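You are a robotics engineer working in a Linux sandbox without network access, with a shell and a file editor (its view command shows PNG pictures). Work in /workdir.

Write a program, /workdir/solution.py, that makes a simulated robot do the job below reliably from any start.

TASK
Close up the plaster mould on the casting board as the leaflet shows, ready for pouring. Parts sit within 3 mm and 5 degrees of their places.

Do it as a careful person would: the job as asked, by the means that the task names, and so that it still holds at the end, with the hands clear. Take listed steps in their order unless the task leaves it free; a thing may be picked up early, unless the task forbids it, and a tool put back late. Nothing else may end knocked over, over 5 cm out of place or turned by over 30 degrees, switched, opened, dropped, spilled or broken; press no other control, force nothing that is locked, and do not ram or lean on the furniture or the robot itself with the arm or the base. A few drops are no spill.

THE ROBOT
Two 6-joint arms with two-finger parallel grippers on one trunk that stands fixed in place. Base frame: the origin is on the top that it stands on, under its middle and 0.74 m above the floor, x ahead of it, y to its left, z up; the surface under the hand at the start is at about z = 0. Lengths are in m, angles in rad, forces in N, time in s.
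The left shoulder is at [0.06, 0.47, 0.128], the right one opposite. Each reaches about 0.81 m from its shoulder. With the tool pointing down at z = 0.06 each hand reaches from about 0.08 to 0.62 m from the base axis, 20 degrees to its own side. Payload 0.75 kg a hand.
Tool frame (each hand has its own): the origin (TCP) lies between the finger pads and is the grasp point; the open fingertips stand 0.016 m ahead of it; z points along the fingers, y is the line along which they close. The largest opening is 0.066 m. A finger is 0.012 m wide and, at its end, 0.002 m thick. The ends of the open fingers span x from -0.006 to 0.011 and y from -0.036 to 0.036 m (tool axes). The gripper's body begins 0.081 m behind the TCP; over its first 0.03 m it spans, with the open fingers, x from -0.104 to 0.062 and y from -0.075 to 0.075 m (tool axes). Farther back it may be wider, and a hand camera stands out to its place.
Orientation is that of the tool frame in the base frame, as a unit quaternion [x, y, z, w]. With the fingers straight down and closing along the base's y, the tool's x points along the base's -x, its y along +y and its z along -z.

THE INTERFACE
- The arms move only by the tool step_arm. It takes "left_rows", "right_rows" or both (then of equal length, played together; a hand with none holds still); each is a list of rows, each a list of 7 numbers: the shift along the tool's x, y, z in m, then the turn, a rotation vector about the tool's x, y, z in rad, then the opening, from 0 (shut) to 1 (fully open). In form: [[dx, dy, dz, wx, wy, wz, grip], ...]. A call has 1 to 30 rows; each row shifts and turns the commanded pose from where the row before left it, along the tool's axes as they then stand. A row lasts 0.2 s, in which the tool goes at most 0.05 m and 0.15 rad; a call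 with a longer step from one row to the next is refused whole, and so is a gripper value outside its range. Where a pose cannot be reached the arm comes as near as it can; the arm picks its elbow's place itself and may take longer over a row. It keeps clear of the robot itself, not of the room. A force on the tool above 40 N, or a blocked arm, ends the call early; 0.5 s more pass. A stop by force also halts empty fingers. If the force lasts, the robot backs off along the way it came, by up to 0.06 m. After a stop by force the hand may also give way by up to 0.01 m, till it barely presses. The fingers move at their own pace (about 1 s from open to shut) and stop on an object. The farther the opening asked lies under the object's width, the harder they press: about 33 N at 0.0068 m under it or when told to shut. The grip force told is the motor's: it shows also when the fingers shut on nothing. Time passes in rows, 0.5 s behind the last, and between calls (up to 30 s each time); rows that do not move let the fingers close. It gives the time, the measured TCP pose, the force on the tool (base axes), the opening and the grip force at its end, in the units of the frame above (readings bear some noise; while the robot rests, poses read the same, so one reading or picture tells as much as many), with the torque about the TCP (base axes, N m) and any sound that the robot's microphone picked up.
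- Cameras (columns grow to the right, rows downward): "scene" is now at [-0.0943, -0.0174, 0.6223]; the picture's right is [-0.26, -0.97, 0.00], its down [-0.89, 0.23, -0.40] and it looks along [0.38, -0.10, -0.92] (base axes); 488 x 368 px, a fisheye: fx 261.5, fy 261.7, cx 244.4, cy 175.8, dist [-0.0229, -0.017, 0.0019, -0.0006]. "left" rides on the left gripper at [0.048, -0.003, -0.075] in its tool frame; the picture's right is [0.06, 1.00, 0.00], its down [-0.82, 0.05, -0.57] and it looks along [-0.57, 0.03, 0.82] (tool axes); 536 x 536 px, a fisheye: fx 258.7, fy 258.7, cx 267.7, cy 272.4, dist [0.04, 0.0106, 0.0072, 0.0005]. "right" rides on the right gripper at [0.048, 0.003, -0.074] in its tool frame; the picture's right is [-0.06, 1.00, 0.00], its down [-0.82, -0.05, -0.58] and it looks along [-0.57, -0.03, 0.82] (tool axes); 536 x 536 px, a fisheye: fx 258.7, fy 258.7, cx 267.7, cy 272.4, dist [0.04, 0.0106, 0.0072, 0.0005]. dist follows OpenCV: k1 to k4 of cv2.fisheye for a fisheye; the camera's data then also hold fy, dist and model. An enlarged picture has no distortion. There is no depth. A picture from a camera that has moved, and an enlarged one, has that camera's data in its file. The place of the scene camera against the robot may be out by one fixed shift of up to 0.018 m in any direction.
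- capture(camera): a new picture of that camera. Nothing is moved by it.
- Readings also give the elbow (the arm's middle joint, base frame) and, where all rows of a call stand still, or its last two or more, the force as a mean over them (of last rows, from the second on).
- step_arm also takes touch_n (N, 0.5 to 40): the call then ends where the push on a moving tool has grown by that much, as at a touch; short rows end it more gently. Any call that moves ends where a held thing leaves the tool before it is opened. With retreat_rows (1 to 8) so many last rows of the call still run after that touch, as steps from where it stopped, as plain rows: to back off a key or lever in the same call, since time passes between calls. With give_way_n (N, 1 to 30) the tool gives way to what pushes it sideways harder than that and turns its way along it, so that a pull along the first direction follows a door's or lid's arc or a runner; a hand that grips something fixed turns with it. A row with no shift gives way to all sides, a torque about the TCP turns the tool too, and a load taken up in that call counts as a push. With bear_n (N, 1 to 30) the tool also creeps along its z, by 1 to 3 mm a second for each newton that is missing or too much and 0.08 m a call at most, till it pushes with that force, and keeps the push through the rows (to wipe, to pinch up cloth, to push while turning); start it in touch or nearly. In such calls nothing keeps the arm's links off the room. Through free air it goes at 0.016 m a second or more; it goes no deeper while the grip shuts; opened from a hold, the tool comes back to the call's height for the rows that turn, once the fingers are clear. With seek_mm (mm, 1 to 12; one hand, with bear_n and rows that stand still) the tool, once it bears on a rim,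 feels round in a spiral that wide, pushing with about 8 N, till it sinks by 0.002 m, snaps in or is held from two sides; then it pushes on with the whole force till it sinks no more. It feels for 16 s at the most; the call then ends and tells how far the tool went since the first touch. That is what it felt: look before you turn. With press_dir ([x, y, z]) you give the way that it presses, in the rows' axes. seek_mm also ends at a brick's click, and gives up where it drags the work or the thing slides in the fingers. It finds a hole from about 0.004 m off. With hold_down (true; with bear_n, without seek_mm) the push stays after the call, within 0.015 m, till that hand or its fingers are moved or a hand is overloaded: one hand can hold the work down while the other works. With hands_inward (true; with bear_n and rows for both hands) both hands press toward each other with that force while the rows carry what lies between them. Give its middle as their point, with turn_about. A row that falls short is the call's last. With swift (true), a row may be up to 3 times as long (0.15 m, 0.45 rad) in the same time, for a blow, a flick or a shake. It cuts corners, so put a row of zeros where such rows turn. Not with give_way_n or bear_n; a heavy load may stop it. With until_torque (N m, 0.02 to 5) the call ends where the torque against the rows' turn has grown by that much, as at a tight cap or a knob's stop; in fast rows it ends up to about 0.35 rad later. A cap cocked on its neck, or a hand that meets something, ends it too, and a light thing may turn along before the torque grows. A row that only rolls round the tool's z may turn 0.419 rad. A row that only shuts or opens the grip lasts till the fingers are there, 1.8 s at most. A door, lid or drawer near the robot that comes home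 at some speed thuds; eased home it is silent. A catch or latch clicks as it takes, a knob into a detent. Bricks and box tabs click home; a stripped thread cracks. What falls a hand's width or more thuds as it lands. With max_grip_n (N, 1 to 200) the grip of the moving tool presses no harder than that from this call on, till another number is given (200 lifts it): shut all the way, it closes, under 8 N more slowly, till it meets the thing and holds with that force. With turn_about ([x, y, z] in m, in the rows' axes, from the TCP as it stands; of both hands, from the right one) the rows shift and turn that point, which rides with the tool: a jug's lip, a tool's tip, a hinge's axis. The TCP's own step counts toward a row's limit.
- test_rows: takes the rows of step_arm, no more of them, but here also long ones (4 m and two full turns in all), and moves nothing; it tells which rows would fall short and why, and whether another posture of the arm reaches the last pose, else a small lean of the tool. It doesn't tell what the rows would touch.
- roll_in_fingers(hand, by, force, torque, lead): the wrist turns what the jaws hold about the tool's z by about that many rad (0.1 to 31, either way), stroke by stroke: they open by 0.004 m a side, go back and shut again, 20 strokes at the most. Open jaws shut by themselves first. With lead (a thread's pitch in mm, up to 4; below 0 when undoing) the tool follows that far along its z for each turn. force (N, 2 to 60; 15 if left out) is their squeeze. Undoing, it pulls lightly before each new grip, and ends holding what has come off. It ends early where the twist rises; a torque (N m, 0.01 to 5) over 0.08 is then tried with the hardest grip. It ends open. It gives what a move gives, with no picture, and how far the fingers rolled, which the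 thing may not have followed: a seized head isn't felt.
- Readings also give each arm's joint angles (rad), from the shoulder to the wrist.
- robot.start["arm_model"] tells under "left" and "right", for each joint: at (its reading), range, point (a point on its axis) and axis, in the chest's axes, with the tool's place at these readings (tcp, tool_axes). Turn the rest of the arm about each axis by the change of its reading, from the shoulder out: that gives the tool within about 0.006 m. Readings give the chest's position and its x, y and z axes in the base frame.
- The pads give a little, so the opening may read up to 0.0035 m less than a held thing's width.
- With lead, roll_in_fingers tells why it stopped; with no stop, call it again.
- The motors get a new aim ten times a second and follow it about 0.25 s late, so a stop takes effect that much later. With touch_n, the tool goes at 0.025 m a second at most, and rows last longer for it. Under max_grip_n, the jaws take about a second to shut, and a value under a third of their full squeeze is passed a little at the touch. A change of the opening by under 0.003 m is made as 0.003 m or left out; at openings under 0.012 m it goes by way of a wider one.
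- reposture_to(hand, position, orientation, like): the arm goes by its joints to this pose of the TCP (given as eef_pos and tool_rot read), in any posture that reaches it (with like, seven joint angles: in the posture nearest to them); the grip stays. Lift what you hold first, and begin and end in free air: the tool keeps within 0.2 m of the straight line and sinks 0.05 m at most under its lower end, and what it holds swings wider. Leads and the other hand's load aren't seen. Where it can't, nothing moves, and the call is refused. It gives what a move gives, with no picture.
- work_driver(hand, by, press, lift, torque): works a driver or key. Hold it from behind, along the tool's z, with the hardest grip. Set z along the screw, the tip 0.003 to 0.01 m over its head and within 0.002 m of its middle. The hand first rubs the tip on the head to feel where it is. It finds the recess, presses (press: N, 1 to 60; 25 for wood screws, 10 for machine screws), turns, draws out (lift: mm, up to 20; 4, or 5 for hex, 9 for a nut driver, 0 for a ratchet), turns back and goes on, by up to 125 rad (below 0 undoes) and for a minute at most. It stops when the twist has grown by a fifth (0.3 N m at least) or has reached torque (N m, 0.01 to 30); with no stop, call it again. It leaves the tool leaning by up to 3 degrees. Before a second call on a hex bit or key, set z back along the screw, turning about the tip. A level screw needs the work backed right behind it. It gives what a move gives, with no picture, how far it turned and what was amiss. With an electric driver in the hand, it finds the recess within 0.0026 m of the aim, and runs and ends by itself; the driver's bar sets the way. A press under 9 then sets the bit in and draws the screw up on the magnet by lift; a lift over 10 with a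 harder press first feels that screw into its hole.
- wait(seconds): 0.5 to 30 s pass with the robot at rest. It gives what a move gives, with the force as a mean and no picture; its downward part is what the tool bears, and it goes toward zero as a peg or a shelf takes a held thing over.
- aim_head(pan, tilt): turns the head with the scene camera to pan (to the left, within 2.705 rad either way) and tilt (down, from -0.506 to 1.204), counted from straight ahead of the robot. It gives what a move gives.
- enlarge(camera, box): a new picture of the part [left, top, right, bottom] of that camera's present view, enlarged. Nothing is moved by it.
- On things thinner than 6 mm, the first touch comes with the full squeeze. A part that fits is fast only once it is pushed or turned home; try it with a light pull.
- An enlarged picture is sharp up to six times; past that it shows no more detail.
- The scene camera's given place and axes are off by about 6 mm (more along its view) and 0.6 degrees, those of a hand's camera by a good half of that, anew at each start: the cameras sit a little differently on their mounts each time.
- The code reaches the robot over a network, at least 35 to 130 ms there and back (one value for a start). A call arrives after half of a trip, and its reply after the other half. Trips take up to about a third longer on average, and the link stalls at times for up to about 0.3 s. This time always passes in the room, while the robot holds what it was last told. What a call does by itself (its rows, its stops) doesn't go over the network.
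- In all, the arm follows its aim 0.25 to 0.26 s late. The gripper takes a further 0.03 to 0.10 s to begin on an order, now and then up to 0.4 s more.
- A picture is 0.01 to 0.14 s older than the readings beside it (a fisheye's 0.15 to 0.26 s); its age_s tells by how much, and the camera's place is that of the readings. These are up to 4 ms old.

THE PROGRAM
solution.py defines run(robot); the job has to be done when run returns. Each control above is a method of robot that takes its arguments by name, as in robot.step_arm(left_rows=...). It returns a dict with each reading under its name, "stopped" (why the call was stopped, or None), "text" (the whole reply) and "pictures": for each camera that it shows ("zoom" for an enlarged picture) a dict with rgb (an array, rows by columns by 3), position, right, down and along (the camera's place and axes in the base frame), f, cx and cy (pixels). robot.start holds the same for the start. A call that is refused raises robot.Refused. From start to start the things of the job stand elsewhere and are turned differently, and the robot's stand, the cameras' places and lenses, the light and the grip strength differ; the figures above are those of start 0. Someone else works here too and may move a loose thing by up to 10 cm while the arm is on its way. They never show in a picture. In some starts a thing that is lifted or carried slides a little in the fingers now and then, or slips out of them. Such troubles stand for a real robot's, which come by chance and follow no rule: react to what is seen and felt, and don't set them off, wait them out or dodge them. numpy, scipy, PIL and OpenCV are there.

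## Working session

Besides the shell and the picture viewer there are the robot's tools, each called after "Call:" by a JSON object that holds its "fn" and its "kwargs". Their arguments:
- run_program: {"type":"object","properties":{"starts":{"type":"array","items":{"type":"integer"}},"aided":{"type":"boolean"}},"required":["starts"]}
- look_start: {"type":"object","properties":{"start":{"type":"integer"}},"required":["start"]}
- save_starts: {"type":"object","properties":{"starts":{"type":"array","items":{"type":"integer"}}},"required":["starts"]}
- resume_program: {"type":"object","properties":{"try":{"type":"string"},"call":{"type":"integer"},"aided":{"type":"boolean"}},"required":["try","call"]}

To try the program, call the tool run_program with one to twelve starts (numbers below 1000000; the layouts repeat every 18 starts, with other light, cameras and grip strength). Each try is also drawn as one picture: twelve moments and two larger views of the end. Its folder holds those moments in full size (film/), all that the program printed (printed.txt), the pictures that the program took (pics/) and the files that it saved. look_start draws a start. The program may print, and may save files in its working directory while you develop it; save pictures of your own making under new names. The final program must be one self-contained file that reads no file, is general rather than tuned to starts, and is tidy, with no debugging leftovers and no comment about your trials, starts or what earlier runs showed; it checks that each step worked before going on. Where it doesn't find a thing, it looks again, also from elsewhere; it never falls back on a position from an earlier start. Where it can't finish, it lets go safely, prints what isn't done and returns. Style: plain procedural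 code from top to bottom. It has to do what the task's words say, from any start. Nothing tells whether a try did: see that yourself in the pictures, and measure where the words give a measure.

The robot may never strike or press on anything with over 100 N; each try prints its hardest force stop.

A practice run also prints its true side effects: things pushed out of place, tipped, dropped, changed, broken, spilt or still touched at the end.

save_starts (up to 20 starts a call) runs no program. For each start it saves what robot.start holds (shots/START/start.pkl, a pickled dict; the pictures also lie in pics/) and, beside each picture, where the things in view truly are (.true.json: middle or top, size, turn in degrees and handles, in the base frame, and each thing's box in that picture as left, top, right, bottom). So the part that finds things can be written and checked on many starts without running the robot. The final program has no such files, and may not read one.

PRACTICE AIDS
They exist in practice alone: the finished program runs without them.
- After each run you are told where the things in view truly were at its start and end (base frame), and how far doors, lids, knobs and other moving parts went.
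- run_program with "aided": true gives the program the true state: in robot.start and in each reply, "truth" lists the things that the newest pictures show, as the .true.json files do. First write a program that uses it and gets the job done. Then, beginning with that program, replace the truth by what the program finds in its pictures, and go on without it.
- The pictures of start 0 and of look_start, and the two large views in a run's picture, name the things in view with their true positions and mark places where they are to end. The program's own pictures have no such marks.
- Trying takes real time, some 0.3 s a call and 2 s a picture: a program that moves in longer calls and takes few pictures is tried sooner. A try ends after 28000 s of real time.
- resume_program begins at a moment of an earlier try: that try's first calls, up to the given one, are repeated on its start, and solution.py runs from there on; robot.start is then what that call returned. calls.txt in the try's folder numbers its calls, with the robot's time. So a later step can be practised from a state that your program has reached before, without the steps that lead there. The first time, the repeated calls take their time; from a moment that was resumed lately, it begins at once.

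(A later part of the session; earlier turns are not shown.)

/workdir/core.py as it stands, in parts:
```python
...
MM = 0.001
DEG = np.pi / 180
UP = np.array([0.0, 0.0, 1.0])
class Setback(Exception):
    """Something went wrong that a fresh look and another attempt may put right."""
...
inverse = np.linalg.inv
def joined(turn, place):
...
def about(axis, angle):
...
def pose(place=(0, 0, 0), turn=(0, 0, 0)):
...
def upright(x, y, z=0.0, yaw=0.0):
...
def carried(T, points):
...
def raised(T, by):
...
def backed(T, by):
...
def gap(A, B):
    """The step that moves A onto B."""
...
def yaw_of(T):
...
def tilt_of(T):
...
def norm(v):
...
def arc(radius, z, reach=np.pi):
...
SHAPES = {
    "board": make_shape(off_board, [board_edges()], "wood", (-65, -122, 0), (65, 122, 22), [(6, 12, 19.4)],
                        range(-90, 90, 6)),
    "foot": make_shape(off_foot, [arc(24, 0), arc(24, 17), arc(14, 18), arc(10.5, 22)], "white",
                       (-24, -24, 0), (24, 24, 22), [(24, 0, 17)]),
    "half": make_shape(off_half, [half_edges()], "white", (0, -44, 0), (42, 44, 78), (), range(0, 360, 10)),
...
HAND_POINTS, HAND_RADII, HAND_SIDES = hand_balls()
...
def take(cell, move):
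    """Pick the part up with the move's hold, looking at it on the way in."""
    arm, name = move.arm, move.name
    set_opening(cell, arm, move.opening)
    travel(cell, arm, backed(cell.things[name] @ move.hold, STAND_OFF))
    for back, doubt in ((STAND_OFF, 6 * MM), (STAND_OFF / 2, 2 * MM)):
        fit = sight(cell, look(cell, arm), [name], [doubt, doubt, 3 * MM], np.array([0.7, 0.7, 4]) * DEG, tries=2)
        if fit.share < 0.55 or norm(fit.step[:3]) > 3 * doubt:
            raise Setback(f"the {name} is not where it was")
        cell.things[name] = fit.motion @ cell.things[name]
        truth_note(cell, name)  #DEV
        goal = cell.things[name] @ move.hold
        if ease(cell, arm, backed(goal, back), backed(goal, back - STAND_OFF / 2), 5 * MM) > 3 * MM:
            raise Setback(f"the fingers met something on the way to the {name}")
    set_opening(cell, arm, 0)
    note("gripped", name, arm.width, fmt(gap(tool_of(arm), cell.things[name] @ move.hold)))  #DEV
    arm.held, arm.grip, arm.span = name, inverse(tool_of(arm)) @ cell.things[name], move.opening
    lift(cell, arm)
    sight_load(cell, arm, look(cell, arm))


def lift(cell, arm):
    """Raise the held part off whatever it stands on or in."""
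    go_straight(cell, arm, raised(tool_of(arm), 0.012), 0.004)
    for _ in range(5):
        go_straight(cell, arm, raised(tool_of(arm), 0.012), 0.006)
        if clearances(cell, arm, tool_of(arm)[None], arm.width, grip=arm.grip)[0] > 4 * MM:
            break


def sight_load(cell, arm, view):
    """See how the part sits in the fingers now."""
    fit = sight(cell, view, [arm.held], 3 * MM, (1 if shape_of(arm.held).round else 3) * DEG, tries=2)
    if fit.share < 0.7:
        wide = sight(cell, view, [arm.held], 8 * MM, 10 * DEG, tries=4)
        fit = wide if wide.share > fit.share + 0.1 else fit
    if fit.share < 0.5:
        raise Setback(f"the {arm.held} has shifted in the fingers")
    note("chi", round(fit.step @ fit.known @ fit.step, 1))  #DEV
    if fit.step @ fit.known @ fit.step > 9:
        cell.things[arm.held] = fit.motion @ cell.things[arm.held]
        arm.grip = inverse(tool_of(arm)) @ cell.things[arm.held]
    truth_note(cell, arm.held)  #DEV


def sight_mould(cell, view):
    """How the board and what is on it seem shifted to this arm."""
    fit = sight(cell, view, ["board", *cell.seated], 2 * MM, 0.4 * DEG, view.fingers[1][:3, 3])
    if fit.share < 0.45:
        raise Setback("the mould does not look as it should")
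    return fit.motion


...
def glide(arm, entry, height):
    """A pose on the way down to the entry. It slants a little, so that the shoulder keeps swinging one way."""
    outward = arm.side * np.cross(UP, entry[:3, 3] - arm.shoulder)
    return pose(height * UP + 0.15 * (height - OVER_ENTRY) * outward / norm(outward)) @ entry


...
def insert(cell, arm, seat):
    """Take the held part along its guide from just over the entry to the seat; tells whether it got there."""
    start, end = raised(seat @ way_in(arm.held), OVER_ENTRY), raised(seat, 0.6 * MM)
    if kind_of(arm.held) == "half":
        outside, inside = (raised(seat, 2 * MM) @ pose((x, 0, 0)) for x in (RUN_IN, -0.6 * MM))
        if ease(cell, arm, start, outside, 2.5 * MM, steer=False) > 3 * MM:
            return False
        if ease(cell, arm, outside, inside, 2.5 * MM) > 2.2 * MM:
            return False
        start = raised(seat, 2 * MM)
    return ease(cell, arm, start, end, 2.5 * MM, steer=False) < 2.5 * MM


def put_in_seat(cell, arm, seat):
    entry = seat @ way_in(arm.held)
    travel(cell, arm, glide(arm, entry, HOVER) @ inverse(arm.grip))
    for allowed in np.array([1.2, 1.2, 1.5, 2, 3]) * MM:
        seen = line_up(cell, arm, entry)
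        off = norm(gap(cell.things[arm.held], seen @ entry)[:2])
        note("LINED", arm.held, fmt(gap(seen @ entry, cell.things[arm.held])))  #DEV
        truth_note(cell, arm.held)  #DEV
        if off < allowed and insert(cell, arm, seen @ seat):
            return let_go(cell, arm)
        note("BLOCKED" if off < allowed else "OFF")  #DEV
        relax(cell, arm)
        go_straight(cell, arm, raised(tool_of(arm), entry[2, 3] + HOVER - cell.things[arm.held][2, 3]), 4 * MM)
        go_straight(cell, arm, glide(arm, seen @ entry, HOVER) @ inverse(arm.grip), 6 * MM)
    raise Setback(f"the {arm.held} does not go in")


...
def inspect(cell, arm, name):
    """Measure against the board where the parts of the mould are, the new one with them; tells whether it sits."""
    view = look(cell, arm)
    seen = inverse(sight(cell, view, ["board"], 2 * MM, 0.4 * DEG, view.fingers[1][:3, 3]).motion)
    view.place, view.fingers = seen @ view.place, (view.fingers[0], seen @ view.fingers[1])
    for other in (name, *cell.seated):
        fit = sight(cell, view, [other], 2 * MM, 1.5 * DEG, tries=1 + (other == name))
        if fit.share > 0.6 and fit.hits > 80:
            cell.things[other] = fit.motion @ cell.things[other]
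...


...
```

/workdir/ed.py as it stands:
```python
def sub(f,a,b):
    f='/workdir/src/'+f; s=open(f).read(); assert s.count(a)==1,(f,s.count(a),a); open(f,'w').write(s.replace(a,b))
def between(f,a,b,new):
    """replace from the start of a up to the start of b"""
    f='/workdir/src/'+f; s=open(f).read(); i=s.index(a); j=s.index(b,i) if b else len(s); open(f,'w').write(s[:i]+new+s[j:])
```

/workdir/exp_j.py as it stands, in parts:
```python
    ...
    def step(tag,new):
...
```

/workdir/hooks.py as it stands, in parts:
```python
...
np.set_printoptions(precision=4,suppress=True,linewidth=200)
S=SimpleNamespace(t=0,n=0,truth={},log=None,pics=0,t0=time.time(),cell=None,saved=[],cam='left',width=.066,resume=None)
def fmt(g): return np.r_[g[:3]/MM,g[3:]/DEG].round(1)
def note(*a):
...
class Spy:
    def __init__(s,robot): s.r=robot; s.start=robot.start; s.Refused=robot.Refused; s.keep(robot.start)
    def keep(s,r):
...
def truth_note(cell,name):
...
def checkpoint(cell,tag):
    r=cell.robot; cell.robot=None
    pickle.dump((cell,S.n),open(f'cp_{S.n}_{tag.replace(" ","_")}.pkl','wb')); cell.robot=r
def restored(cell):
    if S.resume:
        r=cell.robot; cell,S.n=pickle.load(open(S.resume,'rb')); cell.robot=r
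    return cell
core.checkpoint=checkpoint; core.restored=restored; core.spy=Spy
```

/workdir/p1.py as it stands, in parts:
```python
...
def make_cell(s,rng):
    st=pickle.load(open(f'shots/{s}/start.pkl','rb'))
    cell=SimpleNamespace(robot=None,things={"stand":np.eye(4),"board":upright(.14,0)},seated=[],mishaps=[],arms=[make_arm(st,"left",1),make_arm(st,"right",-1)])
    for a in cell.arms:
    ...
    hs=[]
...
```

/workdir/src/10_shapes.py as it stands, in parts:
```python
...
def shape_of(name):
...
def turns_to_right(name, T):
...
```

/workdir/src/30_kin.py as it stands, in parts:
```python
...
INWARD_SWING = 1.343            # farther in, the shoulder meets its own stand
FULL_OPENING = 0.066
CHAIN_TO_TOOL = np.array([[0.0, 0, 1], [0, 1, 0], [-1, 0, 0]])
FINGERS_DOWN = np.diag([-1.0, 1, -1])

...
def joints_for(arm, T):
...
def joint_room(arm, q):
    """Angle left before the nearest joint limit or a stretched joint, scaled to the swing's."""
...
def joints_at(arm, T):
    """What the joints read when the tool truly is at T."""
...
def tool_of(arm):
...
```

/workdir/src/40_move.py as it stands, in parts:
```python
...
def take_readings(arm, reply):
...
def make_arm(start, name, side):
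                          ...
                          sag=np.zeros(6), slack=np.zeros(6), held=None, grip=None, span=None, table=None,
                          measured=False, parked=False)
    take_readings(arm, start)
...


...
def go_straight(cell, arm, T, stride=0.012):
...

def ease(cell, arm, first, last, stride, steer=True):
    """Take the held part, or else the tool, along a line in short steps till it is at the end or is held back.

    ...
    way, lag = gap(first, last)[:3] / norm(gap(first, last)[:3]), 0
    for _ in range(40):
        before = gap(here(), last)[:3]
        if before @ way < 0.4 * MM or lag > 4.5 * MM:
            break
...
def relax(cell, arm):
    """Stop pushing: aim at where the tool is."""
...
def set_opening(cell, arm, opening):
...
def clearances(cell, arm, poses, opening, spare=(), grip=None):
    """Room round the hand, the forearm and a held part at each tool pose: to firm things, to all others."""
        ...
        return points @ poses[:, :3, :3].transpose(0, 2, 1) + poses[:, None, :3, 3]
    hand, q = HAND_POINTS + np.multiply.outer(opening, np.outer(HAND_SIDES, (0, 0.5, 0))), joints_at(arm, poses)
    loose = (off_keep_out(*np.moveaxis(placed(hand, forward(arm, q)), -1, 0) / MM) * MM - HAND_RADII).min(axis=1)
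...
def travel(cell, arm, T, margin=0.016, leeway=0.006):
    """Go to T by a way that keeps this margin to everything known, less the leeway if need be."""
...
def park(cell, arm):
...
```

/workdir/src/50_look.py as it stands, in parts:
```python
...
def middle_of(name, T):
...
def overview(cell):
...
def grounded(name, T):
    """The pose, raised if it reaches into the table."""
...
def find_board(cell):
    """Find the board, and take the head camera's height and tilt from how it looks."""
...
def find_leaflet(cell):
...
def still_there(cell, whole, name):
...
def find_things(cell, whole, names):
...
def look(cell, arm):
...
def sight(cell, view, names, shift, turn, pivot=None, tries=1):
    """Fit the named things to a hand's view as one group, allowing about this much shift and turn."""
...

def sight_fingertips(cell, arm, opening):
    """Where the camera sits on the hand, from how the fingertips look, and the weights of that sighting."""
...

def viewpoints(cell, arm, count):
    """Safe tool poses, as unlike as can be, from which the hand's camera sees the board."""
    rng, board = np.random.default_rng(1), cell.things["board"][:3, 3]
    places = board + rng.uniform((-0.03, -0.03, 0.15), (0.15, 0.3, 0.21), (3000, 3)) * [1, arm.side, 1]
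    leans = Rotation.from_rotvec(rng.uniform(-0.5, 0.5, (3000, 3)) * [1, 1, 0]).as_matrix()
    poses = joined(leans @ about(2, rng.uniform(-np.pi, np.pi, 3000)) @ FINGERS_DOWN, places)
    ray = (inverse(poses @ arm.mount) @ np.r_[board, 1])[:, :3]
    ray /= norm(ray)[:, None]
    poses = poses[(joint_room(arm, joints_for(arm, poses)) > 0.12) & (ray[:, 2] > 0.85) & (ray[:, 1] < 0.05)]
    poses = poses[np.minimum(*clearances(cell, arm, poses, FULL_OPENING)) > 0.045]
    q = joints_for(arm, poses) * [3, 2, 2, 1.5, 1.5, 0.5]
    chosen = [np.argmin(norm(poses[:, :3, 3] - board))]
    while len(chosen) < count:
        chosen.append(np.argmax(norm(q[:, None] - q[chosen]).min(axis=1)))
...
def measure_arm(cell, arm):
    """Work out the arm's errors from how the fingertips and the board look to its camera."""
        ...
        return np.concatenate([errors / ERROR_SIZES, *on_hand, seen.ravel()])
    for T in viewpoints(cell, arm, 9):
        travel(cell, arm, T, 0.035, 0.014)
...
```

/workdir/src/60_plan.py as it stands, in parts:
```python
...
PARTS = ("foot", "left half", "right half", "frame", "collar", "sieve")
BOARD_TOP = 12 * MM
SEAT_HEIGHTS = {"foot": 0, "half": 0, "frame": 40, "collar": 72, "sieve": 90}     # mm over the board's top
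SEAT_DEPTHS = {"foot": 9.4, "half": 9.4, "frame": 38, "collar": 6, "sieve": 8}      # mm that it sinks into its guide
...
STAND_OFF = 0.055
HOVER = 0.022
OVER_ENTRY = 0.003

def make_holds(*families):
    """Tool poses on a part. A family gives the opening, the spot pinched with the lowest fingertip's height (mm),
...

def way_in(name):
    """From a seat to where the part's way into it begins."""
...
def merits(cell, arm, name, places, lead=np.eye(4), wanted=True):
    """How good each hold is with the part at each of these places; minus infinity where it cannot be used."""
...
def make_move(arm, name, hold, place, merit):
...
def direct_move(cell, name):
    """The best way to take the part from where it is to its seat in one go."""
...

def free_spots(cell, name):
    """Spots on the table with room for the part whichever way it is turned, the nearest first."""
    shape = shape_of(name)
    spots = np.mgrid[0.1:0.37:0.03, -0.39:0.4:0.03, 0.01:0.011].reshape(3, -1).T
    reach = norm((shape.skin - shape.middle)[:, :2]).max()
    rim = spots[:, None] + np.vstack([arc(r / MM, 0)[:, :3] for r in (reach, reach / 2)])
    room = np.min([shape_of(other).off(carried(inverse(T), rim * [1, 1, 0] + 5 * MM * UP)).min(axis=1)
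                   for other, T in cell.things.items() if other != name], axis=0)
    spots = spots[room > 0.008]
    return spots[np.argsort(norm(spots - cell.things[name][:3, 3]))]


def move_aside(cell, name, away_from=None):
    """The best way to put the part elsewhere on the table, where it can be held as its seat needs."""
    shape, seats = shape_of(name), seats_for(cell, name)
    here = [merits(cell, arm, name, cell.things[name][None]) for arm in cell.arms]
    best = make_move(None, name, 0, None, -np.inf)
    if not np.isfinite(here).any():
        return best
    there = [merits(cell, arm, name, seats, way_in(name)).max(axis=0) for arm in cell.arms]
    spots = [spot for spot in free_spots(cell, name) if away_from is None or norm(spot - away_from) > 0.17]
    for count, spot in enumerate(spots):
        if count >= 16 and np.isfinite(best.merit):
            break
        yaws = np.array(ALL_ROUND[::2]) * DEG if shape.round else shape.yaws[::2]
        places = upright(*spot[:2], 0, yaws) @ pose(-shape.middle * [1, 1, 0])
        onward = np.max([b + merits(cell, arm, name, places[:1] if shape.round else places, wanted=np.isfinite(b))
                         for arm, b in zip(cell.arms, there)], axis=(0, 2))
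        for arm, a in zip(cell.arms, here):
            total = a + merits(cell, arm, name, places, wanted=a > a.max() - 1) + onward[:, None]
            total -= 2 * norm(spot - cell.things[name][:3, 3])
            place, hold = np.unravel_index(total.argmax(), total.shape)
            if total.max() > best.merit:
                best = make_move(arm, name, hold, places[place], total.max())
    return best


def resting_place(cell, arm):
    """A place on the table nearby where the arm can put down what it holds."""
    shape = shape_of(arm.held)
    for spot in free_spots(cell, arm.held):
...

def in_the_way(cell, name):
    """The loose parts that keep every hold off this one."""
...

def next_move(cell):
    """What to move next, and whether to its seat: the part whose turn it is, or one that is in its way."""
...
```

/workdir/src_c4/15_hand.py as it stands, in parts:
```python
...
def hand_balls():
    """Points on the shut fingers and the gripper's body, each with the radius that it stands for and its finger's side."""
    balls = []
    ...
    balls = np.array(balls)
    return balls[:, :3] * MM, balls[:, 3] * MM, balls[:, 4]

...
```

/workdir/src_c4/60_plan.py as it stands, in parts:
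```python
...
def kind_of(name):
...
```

```bash
cd /workdir && grep -h -A1 "HALT stopped" runs/02[45]*/log.txt | head -0; python3 - <<'EOF'
from ed import *
between('60_plan.py','def make_holds','def way_in','''def make_holds(kind, *families):
    """Tool poses on a part. A family gives the stance, the opening, the spot pinched with the lowest fingertip's
    height (mm), the directions of closing, the leans about that direction (degrees) and how much it is disliked."""
    holds = []
    for turns, opening, (x, y, tip), headings, leans, cost in families:
        for heading in np.array(headings) * DEG:
            for lean in np.array(leans) * DEG:
                turn = about(2, heading) @ about(1, lean) @ FINGERS_DOWN
                pinch = np.array([x, y, tip + 7 * np.cos(lean) + 5.5 * abs(np.sin(lean))])
                T = inverse(SHAPES[kind].stances[turns][0]) @ joined(turn, (pinch - turn @ [2.5, 0, 9]) * MM)
                holds.append((T, opening * MM, abs(lean), cost + 1.2 * lean ** 2 + 0.1 * (lean < 0)))
    return SimpleNamespace(**dict(zip(("poses", "openings", "leans", "costs"), map(np.array, zip(*holds)))))


def across(tip, tip_upside_down):
    """Holds that span a round part."""
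    return [(0, 66, (0, 0, tip), ALL_ROUND, LEANS, 0), (2, 66, (0, 0, tip_upside_down), ALL_ROUND[::2], (-45, 0, 45), 1)]


def by_the_wall(radius, tip):
    """Holds with one finger inside a ring, for where there is no room to span it."""
    return [(0, 26, (-radius * np.sin(a * DEG), radius * np.cos(a * DEG), tip), (a, a + 180), LEANS[3:-3], 1.5)
            for a in ALL_ROUND]


ALL_ROUND, LEANS = range(0, 360, 15), (-52, -45, -37, -28, -18, -9, 0, 9, 18, 28, 37, 45, 52)
HOLDS = {
    "foot": make_holds("foot", *across(3.5, 6)),
    "collar": make_holds("collar", *across(10, 3.5), *by_the_wall(23.7, 13)),
    "sieve": make_holds("sieve", *across(13, 6), *by_the_wall(24.5, 20)),
    "half": make_holds("half", (0, 52, (8.5, 0, 60), (90, 270), range(-24, 25, 4), 0),
                       *[(0, 52, (-3, y, 52), (90, 270), range(-60, 61, 6), 1) for y in (-35, 35)],
                       *[(1, 38, (6, y, 32), (0, 180), LEANS, 2) for y in (-33, 33)],
                       (2, 58, (18.2, 0, 37), (90, 270), LEANS, 1)),
    "frame": make_holds("frame", *[(0, 42, (x, 0, 2.5), (0, 180), range(-56, 57, 4), 0) for x in (-61, 61)],
                        *[(0, 32, (0, y, 2.5), (0, 180), LEANS, 0.3) for y in (-49.6, 49.6)],
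                        *[(0, 32, (x, y, 2.5), (90, 270), LEANS, 0.5) for x in (-41.6, 41.6) for y in (-28, 28)]),
}


def seats_for(cell, name):
    """All poses in which the part sits right, on the parts that are already there."""
    kind, below = kind_of(name), [cell.things["board"]]
    if kind in ("frame", "collar"):
        below = [cell.things[f"{side} half"] @ upright(0, 0, 0, -yaw * DEG) for side, yaw in (("left", 90), ("right", -90))]
    elif kind == "sieve":
        below = [cell.things["collar"]]
    yaws = np.array({"left half": [90], "right half": [-90], "frame": [90, -90]}.get(name, ALL_ROUND)) * DEG
    middle = np.mean(below, axis=0)
    return upright(*middle[:2, 3], BOARD_TOP + SEAT_HEIGHTS[kind] * MM, yaw_of(middle) + yaws)


''')
between('60_plan.py','def free_spots','def in_the_way','''def free_spots(cell, name):
    """Spots on the table with room for the part whichever way it lies, the nearest first."""
    shape = shape_of(name)
    spots = np.mgrid[0.1:0.37:0.03, -0.39:0.4:0.03, 0:1].reshape(3, -1).T
    reach = norm(shape.skin - shape.middle).max()
    rim = spots[:, None] + np.vstack([arc(r / MM, 5)[:, :3] for r in (reach, reach / 2)])
    room = np.min([shape_of(other).off(carried(inverse(T), rim)).min(axis=1)
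                   for other, T in cell.things.items() if other != name], axis=0)
    spots = spots[room > 0.008]
    return spots[np.argsort(norm(spots - cell.things[name][:3, 3]))]


def ways_to_lie(name, turns):
    """The part's poses over the origin that are this many quarter turns from upright."""
    shape = shape_of(name)
    spins = upright(0, 0, 0, np.arange(0, 360, 30 if shape.round and turns == 1 else 360) * DEG)
    return (upright(0, 0, 0, np.arange(0, 360, 24) * DEG)[:, None, None] @ shape.stances[turns][:, None] @ spins).reshape(-1, 4, 4)


def move_aside(cell, name, turns, away_from=None):
    """The best way to lay the part elsewhere, this many turns from upright, where it can be held as its next move needs."""
    holds, best = HOLDS[kind_of(name)], make_move(None, name, 0, None, -np.inf)
    here = [merits(cell, arm, name, cell.things[name][None]) for arm in cell.arms]
    if not np.isfinite(here).any():
        return best
    if turns:
        there = [np.where((holds.leans > 40 * DEG) & ((holds.poses[:, 2, 2] < -0.5) == (turns == 1)), 0, -np.inf)] * 2
    elif away_from is None:
        there = [merits(cell, arm, name, seats_for(cell, name), way_in(name)).max(axis=0) for arm in cell.arms]
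    else:
        there = [np.zeros(len(holds.poses))] * 2
    spots = [spot for spot in free_spots(cell, name) if away_from is None or norm(spot - away_from) > 0.17]
    for count, spot in enumerate(spots):
        if count >= 16 and np.isfinite(best.merit):
            break
        places = pose(spot) @ ways_to_lie(name, turns)
        unlike = places[:1] if shape_of(name).round and turns != 1 else places
        onward = np.max([b + merits(cell, arm, name, unlike, wanted=np.isfinite(b)) for arm, b in zip(cell.arms, there)],
                        axis=(0, 2))
        for arm, a in zip(cell.arms, here):
            wanted = np.isfinite(onward)[:, None] & (a > a.max() - (2 if turns_to_right(name, cell.things[name]) else 1))
            total = a + merits(cell, arm, name, places, wanted=wanted) + onward[:, None]
            total -= 2 * norm(spot - cell.things[name][:3, 3])
            place, hold = np.unravel_index(total.argmax(), total.shape)
            if total.max() > best.merit:
                best = make_move(arm, name, hold, places[place], total.max())
    return best


def resting_place(cell, arm):
    """A place on the table nearby where the arm can put down what it holds, upright if it can."""
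    for turns in range(len(shape_of(arm.held).stances)):
        for spot in free_spots(cell, arm.held)[:40]:
            places = pose(spot) @ ways_to_lie(arm.held, turns)
            merit = merits(cell, arm, arm.held, places)[:, 0]
            if merit.max() > 1.4:
                return places[merit.argmax()]
    raise Setback(f"there is no room to put the {arm.held} down")


''')
between('60_plan.py','def next_move',None,'''def ways_round(cell, name):
    """Moves that help where the part cannot go straight to its seat, the likely ones first."""
    turns = turns_to_right(name, cell.things[name])
    yield move_aside(cell, name, max(turns - 1, 0))
    if turns:
        yield move_aside(cell, name, turns)
    for other in in_the_way(cell, name):
        yield move_aside(cell, other, turns_to_right(other, cell.things[other]), cell.things[name][:3, 3])


def next_move(cell):
    """What to move next, and whether to its seat: the part whose turn it is, or one that is in its way."""
    name = PARTS[len(cell.seated)]
    move = direct_move(cell, name)
    if move.merit > 1:
        return move, True
    for aside in ways_round(cell, name):
        if np.isfinite(move.merit) and aside.merit < move.merit + 3.5:
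            return move, True
        if np.isfinite(aside.merit):
            return aside, False
    raise Setback(f"the {name} is out of reach")
''')
sub('50_look.py','''def viewpoints(cell, arm, count):
    """Safe tool poses, as unlike as can be, from which the hand's camera sees the board."""
    rng, board = np.random.default_rng(1), cell.things["board"][:3, 3]
    places = board + rng.uniform((-0.03, -0.03, 0.15), (0.15, 0.3, 0.21), (3000, 3)) * [1, arm.side, 1]
    leans = Rotation.from_rotvec(rng.uniform(-0.5, 0.5, (3000, 3)) * [1, 1, 0]).as_matrix()
    poses = joined(leans @ about(2, rng.uniform(-np.pi, np.pi, 3000)) @ FINGERS_DOWN, places)
    ray = (inverse(poses @ arm.mount) @ np.r_[board, 1])[:, :3]
''','''def viewpoints(cell, arm, spot, count):
    """Safe tool poses, as unlike as can be, from which the hand's camera sees the spot."""
    rng = np.random.default_rng(1)
    places = cell.things["board"][:3, 3] + rng.uniform((-0.03, -0.03, 0.15), (0.15, 0.3, 0.21), (3000, 3)) * [1, arm.side, 1]
    leans = Rotation.from_rotvec(rng.uniform(-0.5, 0.5, (3000, 3)) * [1, 1, 0]).as_matrix()
    poses = joined(leans @ about(2, rng.uniform(-np.pi, np.pi, 3000)) @ FINGERS_DOWN, places)
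    ray = (inverse(poses @ arm.mount) @ np.r_[spot, 1])[:, :3]
''')
sub('50_look.py','''    q = joints_for(arm, poses) * [3, 2, 2, 1.5, 1.5, 0.5]
    chosen = [np.argmin(norm(poses[:, :3, 3] - board))]
''','''    if len(poses) < count:
        return poses
    q = joints_for(arm, poses) * [3, 2, 2, 1.5, 1.5, 0.5]
    chosen = [np.argmin(norm(poses[:, :3, 3] - spot))]
''')
sub('50_look.py','viewpoints(cell, arm, 9)','viewpoints(cell, arm, cell.things["board"][:3, 3], 9)')
sub('50_look.py','''def sight_fingertips(''','''def sight_part(cell, view, name, shift, turn):
    """Fit one part to a hand's view, with a wider search where it is not as expected."""
    fit = sight(cell, view, [name], shift, turn, tries=2)
    if fit.share < 0.7:
        wide = sight(cell, view, [name], 8 * MM, 10 * DEG, tries=4)
        return wide if wide.share > fit.share + 0.12 else fit
    return fit


def sight_fingertips(''')
s=open('src/50_look.py').read()+'''

def search_with_hands(cell, name):
    """Look for a part that the head camera does not make out: from over the table, first on the side where it was."""
    last = middle_of(name, cell.lost[name]) if name in cell.lost else np.zeros(3)
    for arm in sorted(cell.arms, key=lambda arm: -arm.side * last[1]):
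        spots = [last] * (name in cell.lost and arm.side * last[1] > -0.1) + [(x, 0.27 * arm.side, 0) for x in (0.06, 0.26)]
        for T in (T for spot in spots for T in viewpoints(cell, arm, np.array(spot), 2)):
            if name not in cell.things:
                travel(cell, arm, T, 0.035, 0.014)
                find_things(cell, look(cell, arm), [name])
        park(cell, arm)
'''
open('src/50_look.py','w').write(s)
sub('40_move.py','measured=False, parked=False)','fumbles=0, measured=False, parked=False)')
EOF
cat > src/70_handle.py <<'EOF'


# ---------------------------------------------------------------- taking and placing

def take(cell, move):
    """Pick the part up with the move's hold, looking at it on the way in."""
    arm, name = move.arm, move.name
    set_opening(cell, arm, move.opening)
    travel(cell, arm, backed(cell.things[name] @ move.hold, STAND_OFF))
    for back, doubt in ((STAND_OFF, 6 * MM), (STAND_OFF / 2, 2 * MM)):
        fit = sight_part(cell, look(cell, arm), name, [doubt, doubt, 3 * MM], np.array([0.7, 0.7, 4]) * DEG)
        if fit.share < 0.5:
            cell.lost[name] = cell.things[name]
            raise Setback(f"the {name} is not where it was")
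        cell.things[name] = fit.motion @ cell.things[name]
        truth_note(cell, name)  #DEV
        goal = cell.things[name] @ move.hold
        if norm(fit.step[:3]) > 3 * doubt or norm(fit.step[3:]) > 12 * DEG or joint_room(arm, joints_at(arm, goal)) < 0.01:
            raise Setback(f"the {name} does not lie as it seemed to")
        if ease(cell, arm, backed(goal, back), backed(goal, back - STAND_OFF / 2), 5 * MM) > 3 * MM:
            raise Setback(f"the fingers met something on the way to the {name}")
    set_opening(cell, arm, 0)
    note("gripped", name, arm.width, fmt(gap(tool_of(arm), cell.things[name] @ move.hold)))  #DEV
    arm.held, arm.grip, arm.span, arm.fumbles = name, inverse(tool_of(arm)) @ cell.things[name], move.opening, 0
    if arm.width < SHUT:
        raise Setback(f"the fingers shut beside the {name}")
    lift(cell, arm)
    if not sight_load(cell, arm, look(cell, arm)):
        raise Setback(f"the {name} does not show in the fingers as it should")


def lift(cell, arm):
    """Raise the held part off whatever it stands on or in."""
    go_straight(cell, arm, raised(tool_of(arm), 0.012), 0.004)
    for _ in range(5):
        go_straight(cell, arm, raised(tool_of(arm), 0.012), 0.006)
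        if clearances(cell, arm, tool_of(arm)[None], arm.width, grip=arm.grip)[0] > 4 * MM:
            break


def sight_load(cell, arm, view):
    """See how the part sits in the fingers now; tells whether it was made out."""
    fit = sight_part(cell, view, arm.held, 3 * MM, (1 if shape_of(arm.held).round else 3) * DEG)
    note("chi", round(fit.step @ fit.known @ fit.step, 1))  #DEV
    if fit.share > 0.45 and fit.step @ fit.known @ fit.step > 9:
        cell.things[arm.held] = fit.motion @ cell.things[arm.held]
        arm.grip = inverse(tool_of(arm)) @ cell.things[arm.held]
    truth_note(cell, arm.held)  #DEV
    return fit.share > 0.45


def sight_mould(cell, view, anchors):
    """Set the view right by the anchors and measure the seated parts anew. Gives how all seemed shifted to this arm."""
    fit = sight(cell, view, anchors, 2 * MM, 0.4 * DEG, view.fingers[1][:3, 3])
    if fit.share < 0.45:
        raise Setback("the mould does not look as it should")
    back = inverse(fit.motion)
    view.place, view.fingers = back @ view.place, (view.fingers[0], back @ view.fingers[1])
    for name in cell.seated:
        own = sight(cell, view, [name], 1.5 * MM, 1 * DEG)
        if own.share > 0.6 and own.hits > 80:
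            cell.things[name] = own.motion @ cell.things[name]
        note("inspect", name, fmt(gap(cell.things["board"], cell.things[name])))  #DEV
    return fit.motion


def let_go(cell, arm):
    relax(cell, arm)
    arm.held, arm.grip = None, None
    set_opening(cell, arm, min(arm.width + 0.012, arm.span))
    set_opening(cell, arm, arm.span)
    go_straight(cell, arm, backed(tool_of(arm), STAND_OFF), 0.006)


def put_on_table(cell, arm, place):
    travel(cell, arm, raised(place, HOVER) @ inverse(arm.grip))
    sight_load(cell, arm, look(cell, arm))
    if ease(cell, arm, raised(place, HOVER), raised(place, 5 * MM), 4 * MM) < 2 * MM:
        ease(cell, arm, raised(place, 5 * MM), raised(place, 0.5 * MM), 2 * MM, steer=False)
    let_go(cell, arm)


def put_straight_down(cell, arm):
    here = cell.things[arm.held]
    ease(cell, arm, here, grounded(arm.held, raised(here, -1)), 4 * MM)
    let_go(cell, arm)


def glide(arm, entry, height):
    """A pose on the way down to the entry. It slants a little, so that the shoulder keeps swinging one way."""
    outward = arm.side * np.cross(UP, entry[:3, 3] - arm.shoulder)
    return pose(height * UP + 0.12 * (height - OVER_ENTRY) * outward / norm(outward)) @ entry


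def line_up(cell, arm, seat):
    """Bring the held part down to just over its entry, by sight. Gives the seat as this arm sees it."""
    for first, last, stride in ((HOVER, HOVER / 2, 3 * MM), (HOVER / 2, OVER_ENTRY, 1.7 * MM)):
        view = look(cell, arm)
        if not sight_load(cell, arm, view):
            raise Setback(f"the {arm.held} has shifted in the fingers")
        seats = sight_mould(cell, view, ["board", *cell.seated]) @ seats_for(cell, arm.held)
        seat = seats[norm(gap(seat, seats)[:, 3:]).argmin()]
        entry = seat @ way_in(arm.held)
        ease(cell, arm, glide(arm, entry, first), glide(arm, entry, last), stride)
    return seat


def insert(cell, arm, seat):
    """Take the held part along its guide from just over the entry to the seat; tells whether it got there."""
    entry = seat @ way_in(arm.held)
    inside = raised(entry, -3.5 * MM)
    if ease(cell, arm, raised(entry, OVER_ENTRY), inside, 1.5 * MM, give_up=3 * MM) > 0.8 * MM:
        return False
    if kind_of(arm.held) != "half":
        return ease(cell, arm, inside, raised(seat, 0.7 * MM), 2.5 * MM, steer=False) < 2.3 * MM
    skim = raised(entry, 3 * MM - SEAT_DEPTHS["half"] * MM)
    return (ease(cell, arm, inside, skim, 1.5 * MM) < 2 * MM
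            and ease(cell, arm, skim, raised(seat, 1.5 * MM), 2.5 * MM) < 1.6 * MM)


def put_in_seat(cell, arm, seat):
    travel(cell, arm, glide(arm, seat @ way_in(arm.held), HOVER) @ inverse(arm.grip))
    for allowed in np.array([1.2, 1.2, 1.5, 1.5, 2, 3]) * MM:
        seat = line_up(cell, arm, seat)
        entry = seat @ way_in(arm.held)
        off = norm(gap(cell.things[arm.held], entry)[:2])
        note("LINED", arm.held, fmt(gap(entry, cell.things[arm.held])))  #DEV
        truth_note(cell, arm.held)  #DEV
        if off < allowed and insert(cell, arm, seat):
            return let_go(cell, arm)
        note("BLOCKED" if off < allowed else "OFF")  #DEV
        relax(cell, arm)
        go_straight(cell, arm, raised(tool_of(arm), entry[2, 3] + HOVER - cell.things[arm.held][2, 3]), 4 * MM)
        go_straight(cell, arm, glide(arm, entry, HOVER) @ inverse(arm.grip), 6 * MM)
    raise Setback(f"the {arm.held} does not go in")


def sits_right(cell, name):
    T, seats = cell.things[name], seats_for(cell, name)
    turn = tilt_of(T) if shape_of(name).round else norm(gap(T, seats)[:, 3:]).min()
    aside = norm((T - cell.things["board"])[:2, 3])
    note("sits", name, round(aside / MM, 1), round((T - seats[0])[2, 3] / MM, 1), round(turn / DEG, 1))  #DEV
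    return aside < (2.1 if kind_of(name) == "half" else 2.6) * MM and abs(T - seats[0])[2, 3] < 2.8 * MM and turn < 3.5 * DEG


def inspect(cell, arm, name):
    """Measure against the board where the parts of the mould are, the new one with them; tells whether it sits."""
    view = look(cell, arm)
    sight_mould(cell, view, ["board"])
    fit = sight_part(cell, view, name, 2 * MM, 1.5 * DEG)
    if fit.share < 0.42:
        cell.lost[name] = cell.things[name]
        return False
    cell.things[name] = fit.motion @ cell.things[name]
    note("placed", name, fmt(gap(cell.things["board"], cell.things[name])))  #DEV
    truth_note(cell, name)  #DEV
    return sits_right(cell, name)
EOF
cat > src/90_run.py <<'EOF'


# ---------------------------------------------------------------- the job

def clear_the_view(cell):
    """Take both hands out to their own sides, the outer one first."""
    for arm in sorted(cell.arms, key=lambda arm: -arm.side * tool_of(arm)[1, 3]):
        here = tool_of(arm)
        go_straight(cell, arm, joined(here[:3, :3], (min(here[0, 3], 0.29), here[1, 3], max(here[2, 3], 0.25))), 0.02)
        park(cell, arm)


def free_the_hand(cell, arm):
    """Whatever state the hand is in: put down what it holds, and park it."""
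    if arm.parked:
        return
    take_readings(arm, cell.robot.wait(seconds=1.0))
    if arm.held and arm.width < SHUT:
        print(f"The {arm.held} is not in the fingers.")
        note("EMPTY", arm.width)  #DEV
        cell.lost[arm.held], arm.held, arm.grip = cell.things[arm.held], None, None
    if arm.held:
        arm.fumbles += 1
        if arm.fumbles > 2:
            put_straight_down(cell, arm)
        else:
            lift(cell, arm)
            put_on_table(cell, arm, resting_place(cell, arm))
    elif np.minimum(*clearances(cell, arm, tool_of(arm)[None], arm.width)) < 0.012:
        go_straight(cell, arm, backed(tool_of(arm), STAND_OFF), 0.006)
    park(cell, arm)


def survey(cell):
    """Bring the places of all loose things up to date."""
    if "board" not in cell.things:
        clear_the_view(cell)
        find_board(cell)
        find_leaflet(cell)
    while 1 < len(cell.seated) < 4 and not all(sits_right(cell, name) for name in cell.seated[1:]):
        cell.seated.pop()
    whole, names = overview(cell), (*PARTS[len(cell.seated):], "beaker")
    for name in names:
        if name in cell.things and (name in cell.lost or not still_there(cell, whole, name)):
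            cell.lost[name] = cell.things.pop(name)
    find_things(cell, whole, names)
    halves = [name for name in ("left half", "right half") if name in cell.things and name not in cell.seated]
    cell.things.update(zip(halves, sorted((cell.things[name] for name in halves), key=lambda T: -T[1, 3])))


def advance(cell):
    """Do the next thing that the job needs."""
    for arm in cell.arms:
        if not arm.measured:
            measure_arm(cell, arm)
            cell.things["stand"] = pose(arm.errors[:3])
            return
    checkpoint(cell, PARTS[len(cell.seated)])  #DEV
    name = PARTS[len(cell.seated)]
    if name not in cell.things:
        search_with_hands(cell, name)
    if name not in cell.things:
        raise Setback(f"the {name} is not to be seen")
    move, to_seat = next_move(cell)
    note("PLAN", move.name, to_seat, move.arm.name, round(move.merit, 2), fmt(gap(pose(turn=(np.pi, 0, 0)), move.hold)), move.place[:2, 3], move.place[2, :3].round(1))  #DEV
    take(cell, move)
    if not to_seat:
        return put_on_table(cell, move.arm, move.place)
    put_in_seat(cell, move.arm, move.place)
    if not inspect(cell, move.arm, name):
        raise Setback(f"the {name} does not sit right")
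    cell.seated.append(name)


def run(robot):
    robot = spy(robot)  #DEV
    cell = SimpleNamespace(robot=robot, things={"stand": np.eye(4)}, lost={}, seated=[], mishaps=[], head_error=np.eye(4),
                           arms=[make_arm(robot.start, "left", 1), make_arm(robot.start, "right", -1)])
    cell = restored(cell)  #DEV
    for _ in range(45):
        try:
            if "board" in cell.things:
                for arm in cell.arms:
                    free_the_hand(cell, arm)
            if len(cell.seated) == len(PARTS) or len(cell.mishaps) > 12:
                break
            survey(cell)
            advance(cell)
        except (Setback, robot.Refused) as trouble:
            print(f"Setback: {trouble}.")
            note("SETBACK", trouble)  #DEV
            cell.mishaps.append(tool_of(min(cell.arms, key=lambda arm: arm.parked)))
    missing = PARTS[len(cell.seated):]
    print(f"Not done: {', '.join(missing)} not in place." if missing else "The mould is closed up.")
EOF
python3 - <<'EOF'
from ed import *
sub('30_kin.py','FULL_OPENING = 0.066\n','FULL_OPENING = 0.066\nSHUT = 0.0012                   # fingers nearer together than this hold nothing\n')
sub('40_move.py','def ease(cell, arm, first, last, stride, steer=True):','def ease(cell, arm, first, last, stride, steer=True, give_up=4.5 * MM):')
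sub('40_move.py','or lag > 4.5 * MM:','or lag > give_up:')
sub('40_move.py','for _ in range(40):\n        before','for _ in range(60):\n        before')
s=open('hooks.py').read()
s=s.replace("cell.robot=r\n    return cell","cell.robot=r\n        cell.__dict__.setdefault('lost',{})\n        for a in cell.arms: a.__dict__.setdefault('fumbles',0)\n        if S.patch: S.patch(cell)\n    return cell").replace("resume=None)","resume=None,patch=None)")
open('hooks.py','w').write(s)
s=open('p1.py').read().replace("mishaps=[],","mishaps=[],lost={},"); open('p1.py','w').write(s)
EOF
./build.sh; cat > h1.py <<'EOF'
from hooks import *
for kind,h in HOLDS.items():
    sh=SHAPES[kind]; out={}
    for T,o,l,c in zip(h.poses,h.openings,h.leans,h.costs):
        P=HAND_POINTS+o*np.outer(HAND_SIDES,(0,.5,0))
        d=min((sh.off(carried(backed(T,b),P))-HAND_RADII).min() for b in (0,.005,.01,.02,.03))
        out.setdefault((round(o*1000),round(c-1.2*l*l-.04,0)),[]).append((d,l))
    for k,v in out.items():
        v=np.array(v); print(kind,k,len(v),'min self clearance',(v[:,0].min()*1000).round(1),'at lean',(v[v[:,0].argmin(),1]/DEG).round(),'median',(np.median(v[:,0])*1000).round(1))
EOF
python3 h1.py; python3 p3.py 1
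```

```text
foot (66, np.float64(0.0)) 312 min self clearance 9.0 at lean 0.0 median 9.1
foot (66, np.float64(1.0)) 36 min self clearance 9.0 at lean 0.0 median 9.1
collar (66, np.float64(0.0)) 312 min self clearance 4.0 at lean 0.0 median 4.1
collar (66, np.float64(1.0)) 36 min self clearance 4.0 at lean 0.0 median 4.1
collar (26, np.float64(2.0)) 144 min self clearance 3.9 at lean 28.0 median 5.3
collar (26, np.float64(1.0)) 192 min self clearance 3.9 at lean 28.0 median 6.1
sieve (66, np.float64(0.0)) 312 min self clearance 6.0 at lean 0.0 median 6.1
sieve (66, np.float64(1.0)) 36 min self clearance 6.0 at lean 0.0 median 6.1
sieve (26, np.float64(2.0)) 144 min self clearance 3.9 at lean 28.0 median 5.6
sieve (26, np.float64(1.0)) 192 min self clearance 3.9 at lean 28.0 median 6.1
half (52, np.float64(0.0)) 26 min self clearance 5.4 at lean 24.0 median 8.2
half (52, np.float64(1.0)) 84 min self clearance 3.3 at lean 42.0 median 8.0
half (38, np.float64(2.0)) 52 min self clearance 5.3 at lean 52.0 median 5.6
half (58, np.float64(1.0)) 26 min self clearance 1.2 at lean 52.0 median 1.4
frame (42, np.float64(0.0)) 116 min self clearance -8.3 at lean 56.0 median 4.1
frame (32, np.float64(0.0)) 108 min self clearance -3.1 at lean 52.0 median 7.1
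frame (32, np.float64(1.0)) 48 min self clearance -3.1 at lean 52.0 median 1.6
0 foot:l3.5/18/66 left>ASIDE:l7.5/12/52 left:l3.7/20/52 right:r3.2/16/52 frame:r2.5/32/42 collar:l2.5/45/66 sieve:l3.5/18/66
1 foot:l2.9/28/66 left:l3.7/20/52 right:r3.5/16/52 frame>ASIDE:r5.2/28/32 frame:r2.5/32/42 collar:l-0.4/28/26[4s] sieve:l3.6/18/66
2 foot:r2.9/18/66 left:l3.3/12/52 right:r3.6/20/52 frame:r2.5/32/42 collar:l3.6/18/66 sieve:l3.6/18/66
3 foot:l2.7/18/66 left:l3.2/12/52 right>ASIDE:r7.7/0/52 right:r3.7/20/52 frame:r2.8/24/42 collar:l3.4/28/66 sieve:l2.8/37/66
4 foot:l3.5/18/66 left:l3.6/20/52 right:r3.7/20/52 frame>ASIDE:r5.8/9/32 frame:r2.7/28/42 collar:l3.5/18/66 sieve:r3.5/18/66
5 foot:l3.0/37/66 left:l3.7/20/52 right:r3.6/20/52 frame>ASIDE:r5.4/18/32 frame:r2.5/32/42 collar:l3.1/28/66 sieve:l3.5/18/66
6 foot:l3.5/18/66 left>ASIDE:l7.6/4/52 left:l3.7/20/52 right:r3.7/20/52 frame:r2.5/32/42 collar:l3.4/28/66 sieve:l3.5/18/66
7 foot:l3.2/28/66 left:l3.4/20/52 right:r3.7/20/52 frame:r2.4/24/42 collar:l2.9/28/66 sieve:l3.5/18/66
8 foot:l1.5/45/66 left:l3.7/20/52 right>ASIDE:r7.6/0/52 right:r3.6/20/52 frame>ASIDE:r4.0/37/32 frame:l2.7/28/42 collar:l3.6/18/66 sieve:l3.6/18/66
9 foot:l1.8/45/66 left:l3.4/24/52 right:r3.7/20/52 frame:r2.7/28/42 collar:l3.5/18/66 sieve:l3.4/28/66
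10 foot:l3.4/28/66 left>ASIDE:l7.1/20/52 left:l3.6/24/52 right:r3.7/20/52 frame>ASIDE:r5.3/18/32 frame:r2.7/28/42 collar:l3.4/28/66 sieve:l3.4/28/66
11 foot:l3.5/18/66 left:l3.7/20/52 right:r3.7/20/52 frame>ASIDE:r5.5/18/32 frame:r2.8/24/42 collar:l3.4/28/66 sieve:l2.9/28/66
12 foot:l3.5/18/66 left:l0.0/42/52 right:r3.5/16/52 frame>ASIDE:r5.2/28/32 frame:r2.5/32/42 collar:l3.1/28/66 sieve:l3.5/18/66
13 foot:r3.5/18/66 left:l3.7/20/52 right:r3.7/20/52 frame>ASIDE:r5.4/0/32 frame:r2.7/28/42 collar:l2.5/45/66 sieve:l3.5/18/66
14 left>ASIDE:l5.9/0/52[7s] foot:l3.4/28/66 left:l3.7/20/52 right:r3.7/20/52 frame>ASIDE:r5.7/0/32 frame:r2.8/24/42 collar:l3.4/18/66 sieve:l3.6/18/66
15 foot:l3.2/28/66 left:l3.5/16/52 right:r3.7/20/52 frame>ASIDE:r5.3/18/32 frame:r2.6/28/42 collar:l2.8/37/66 sieve:l3.4/18/66
16 foot:l1.3/45/66 left:l3.7/20/52 right:r3.7/20/52 frame>ASIDE:r5.0/28/32 frame:r2.7/28/42 collar:l3.6/18/66 sieve:l3.6/18/66
17 left>ASIDE:l5.7/12/52[7s] foot:l1.7/45/66 left:l3.7/20/52 right:r3.4/20/52 frame:r2.7/28/42 collar:l3.5/18/66 sieve:l3.5/18/66
```

```bash
cd /workdir && python3 - <<'EOF'
from ed import *
sub('60_plan.py','''                holds.append((T, opening * MM, abs(lean), cost + 1.2 * lean ** 2 + 0.1 * (lean < 0)))
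''','''                room = SHAPES[kind].off(carried(T, HAND_POINTS + opening * MM * HAND_SIDES)).min()
                if room > MM:
                    dislike = cost + 1.2 * lean ** 2 + 0.1 * (lean < 0) + max(0, 1 - room / (3 * MM))
                    holds.append((T, opening * MM, abs(lean), dislike))
''')
sub('15_hand.py','balls[:, 3] * MM, balls[:, 4]','balls[:, 3] * MM, np.outer(balls[:, 4], (0, 0.5, 0))')
sub('15_hand.py','''each with the radius that it stands for and its finger's side."""''','''the radii that they stand for, and how they move on opening."""''')
sub('40_move.py','np.multiply.outer(opening, np.outer(HAND_SIDES, (0, 0.5, 0)))','np.multiply.outer(opening, HAND_SIDES)')
sub('60_plan.py','(2, 58, (18.2, 0, 37), (90, 270), LEANS, 1))','(2, 58, (18.2, 0, 37), (90, 270), LEANS, 0))')
EOF
./build.sh; cat > res.sh <<'EOF'
#!/bin/bash
# res.sh CHECKPOINT [patch python]: make solution.py resume from a checkpoint
cat /workdir/main_dev.py > /workdir/solution.py
echo "S.resume='/workdir/$1'" >> /workdir/solution.py
[ -n "$2" ] && printf '%s\n' "$2" >> /workdir/solution.py
true
EOF
chmod +x res.sh; ./res.sh runs/024_start3/cp_250_right_half.pkl "S.patch=lambda c: c.lost.update({'right half':upright(.14,-.23,.03)})"; python3 -c "
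from hooks import *
print({k:len(h.poses) for k,h in HOLDS.items()})"; sed -n 245,251p runs/024_start3/calls.txt; grep -n "^\[250" runs/024_start3/log.txt | head -2
```

```text
{'foot': 348, 'collar': 684, 'sieve': 684, 'half': 188, 'frame': 204}
245 308.5 s wait
246 311.1 s step_arm
247 316.1 s step_arm
248 316.1 s capture
249 316.3 s enlarge
250 316.6 s enlarge
251 317.0 s capture
245:[250 316s 137] recognise right half [0.4909 0.4923] 0.19 0.67
246:[250 316s 137] SETBACK the right half is not to be seen
```

Call:
{"fn": "resume_program", "kwargs": {"try": "024_start3", "call": 250, "aided": true}}

```text
start 3: the program crashed; ended at 317 s after 0 calls; force stops 0; side effects: none; picture: runs/026_start3/film.png
truly, at the start (base frame, m): plaster foot piece middle [0.317, 0.235, 0.011], turned 93.0 degrees; mould half middle [0.153, -0.34, 0.039], turned 151.0 degrees; mould half middle [0.247, 0.032, 0.039], turned -1.0 degrees; red keeper frame middle [0.043, -0.212, 0.007], turned -169.0 degrees; pouring collar middle [0.129, 0.317, 0.013], turned 58.0 degrees; green cup sieve middle [0.013, 0.264, 0.017], turned 61.0 degrees; slip-cast beaker middle [0.52, 0.49, 0.048], turned -90.0 degrees
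truly, at the end (base frame, m): plaster foot piece middle [0.14, -0.001, 0.023], turned -163.0 degrees; mould half middle [0.198, -0.228, 0.021], turned -168.0 degrees; mould half middle [0.14, 0.021, 0.051], turned 89.0 degrees; red keeper frame middle [0.041, -0.21, 0.007], turned -169.0 degrees; pouring collar middle [0.129, 0.317, 0.013], turned 58.0 degrees; green cup sieve middle [0.013, 0.264, 0.017], turned 61.0 degrees; slip-cast beaker middle [0.52, 0.49, 0.048], turned -90.0 degrees; plaster mould leaflet middle [0.399, -0.052, 0.133], turned -93.0 degrees
Traceback (most recent call last):
  File "/workdir/core.py", line 1539, in run
    arms=[make_arm(robot.start, "left", 1), make_arm(robot.start, "right", -1)])
          ~~~~~~~~^^^^^^^^^^^^^^^^^^^^^^^^
  File "/workdir/core.py", line 634, in make_arm
    arm.mount = inverse(forward(arm, arm.q)) @ make_view(start["pictures"][name]).read
                                                         ~~~~~~~~~~~~~~~~~^^^^^^
KeyError: 'left'
```

```bash
cd /workdir && sed -i "s|s.start=robot.start; s.Refused|s.start=pickle.load(open('/workdir/shots/0/start.pkl','rb')) if S.resume else robot.start; s.Refused|" hooks.py
```

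```text
(no output)
```

Call:
{"fn": "resume_program", "kwargs": {"try": "024_start3", "call": 250, "aided": true}}

```text
start 3: the program ran to its end; ended at 843 s after 443 calls; force stops 0; side effects: none; picture: runs/027_start3/film.png
truly, at the start (base frame, m): plaster foot piece middle [0.317, 0.235, 0.011], turned 93.0 degrees; mould half middle [0.153, -0.34, 0.039], turned 151.0 degrees; mould half middle [0.247, 0.032, 0.039], turned -1.0 degrees; red keeper frame middle [0.043, -0.212, 0.007], turned -169.0 degrees; pouring collar middle [0.129, 0.317, 0.013], turned 58.0 degrees; green cup sieve middle [0.013, 0.264, 0.017], turned 61.0 degrees; slip-cast beaker middle [0.52, 0.49, 0.048], turned -90.0 degrees
truly, at the end (base frame, m): plaster foot piece middle [0.14, -0.001, 0.023], turned -163.0 degrees; mould half middle [0.14, -0.021, 0.051], turned -90.0 degrees; mould half middle [0.14, 0.021, 0.051], turned 90.0 degrees; red keeper frame middle [0.141, 0.0, 0.059], turned 90.0 degrees; pouring collar middle [0.141, 0.0, 0.097], turned 131.0 degrees; green cup sieve middle [0.14, 0.0, 0.119], turned 105.0 degrees; slip-cast beaker middle [0.52, 0.49, 0.048], turned -90.0 degrees; plaster mould leaflet middle [0.399, -0.052, 0.133], turned -93.0 degrees
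Setback: the right arm was stopped: stopped in row 10 (right hand): the held thing left the tool; the commanded pose is now the measured one.
The right half is not in the fingers.
Setback: the collar does not sit right.
The mould is closed up.
```

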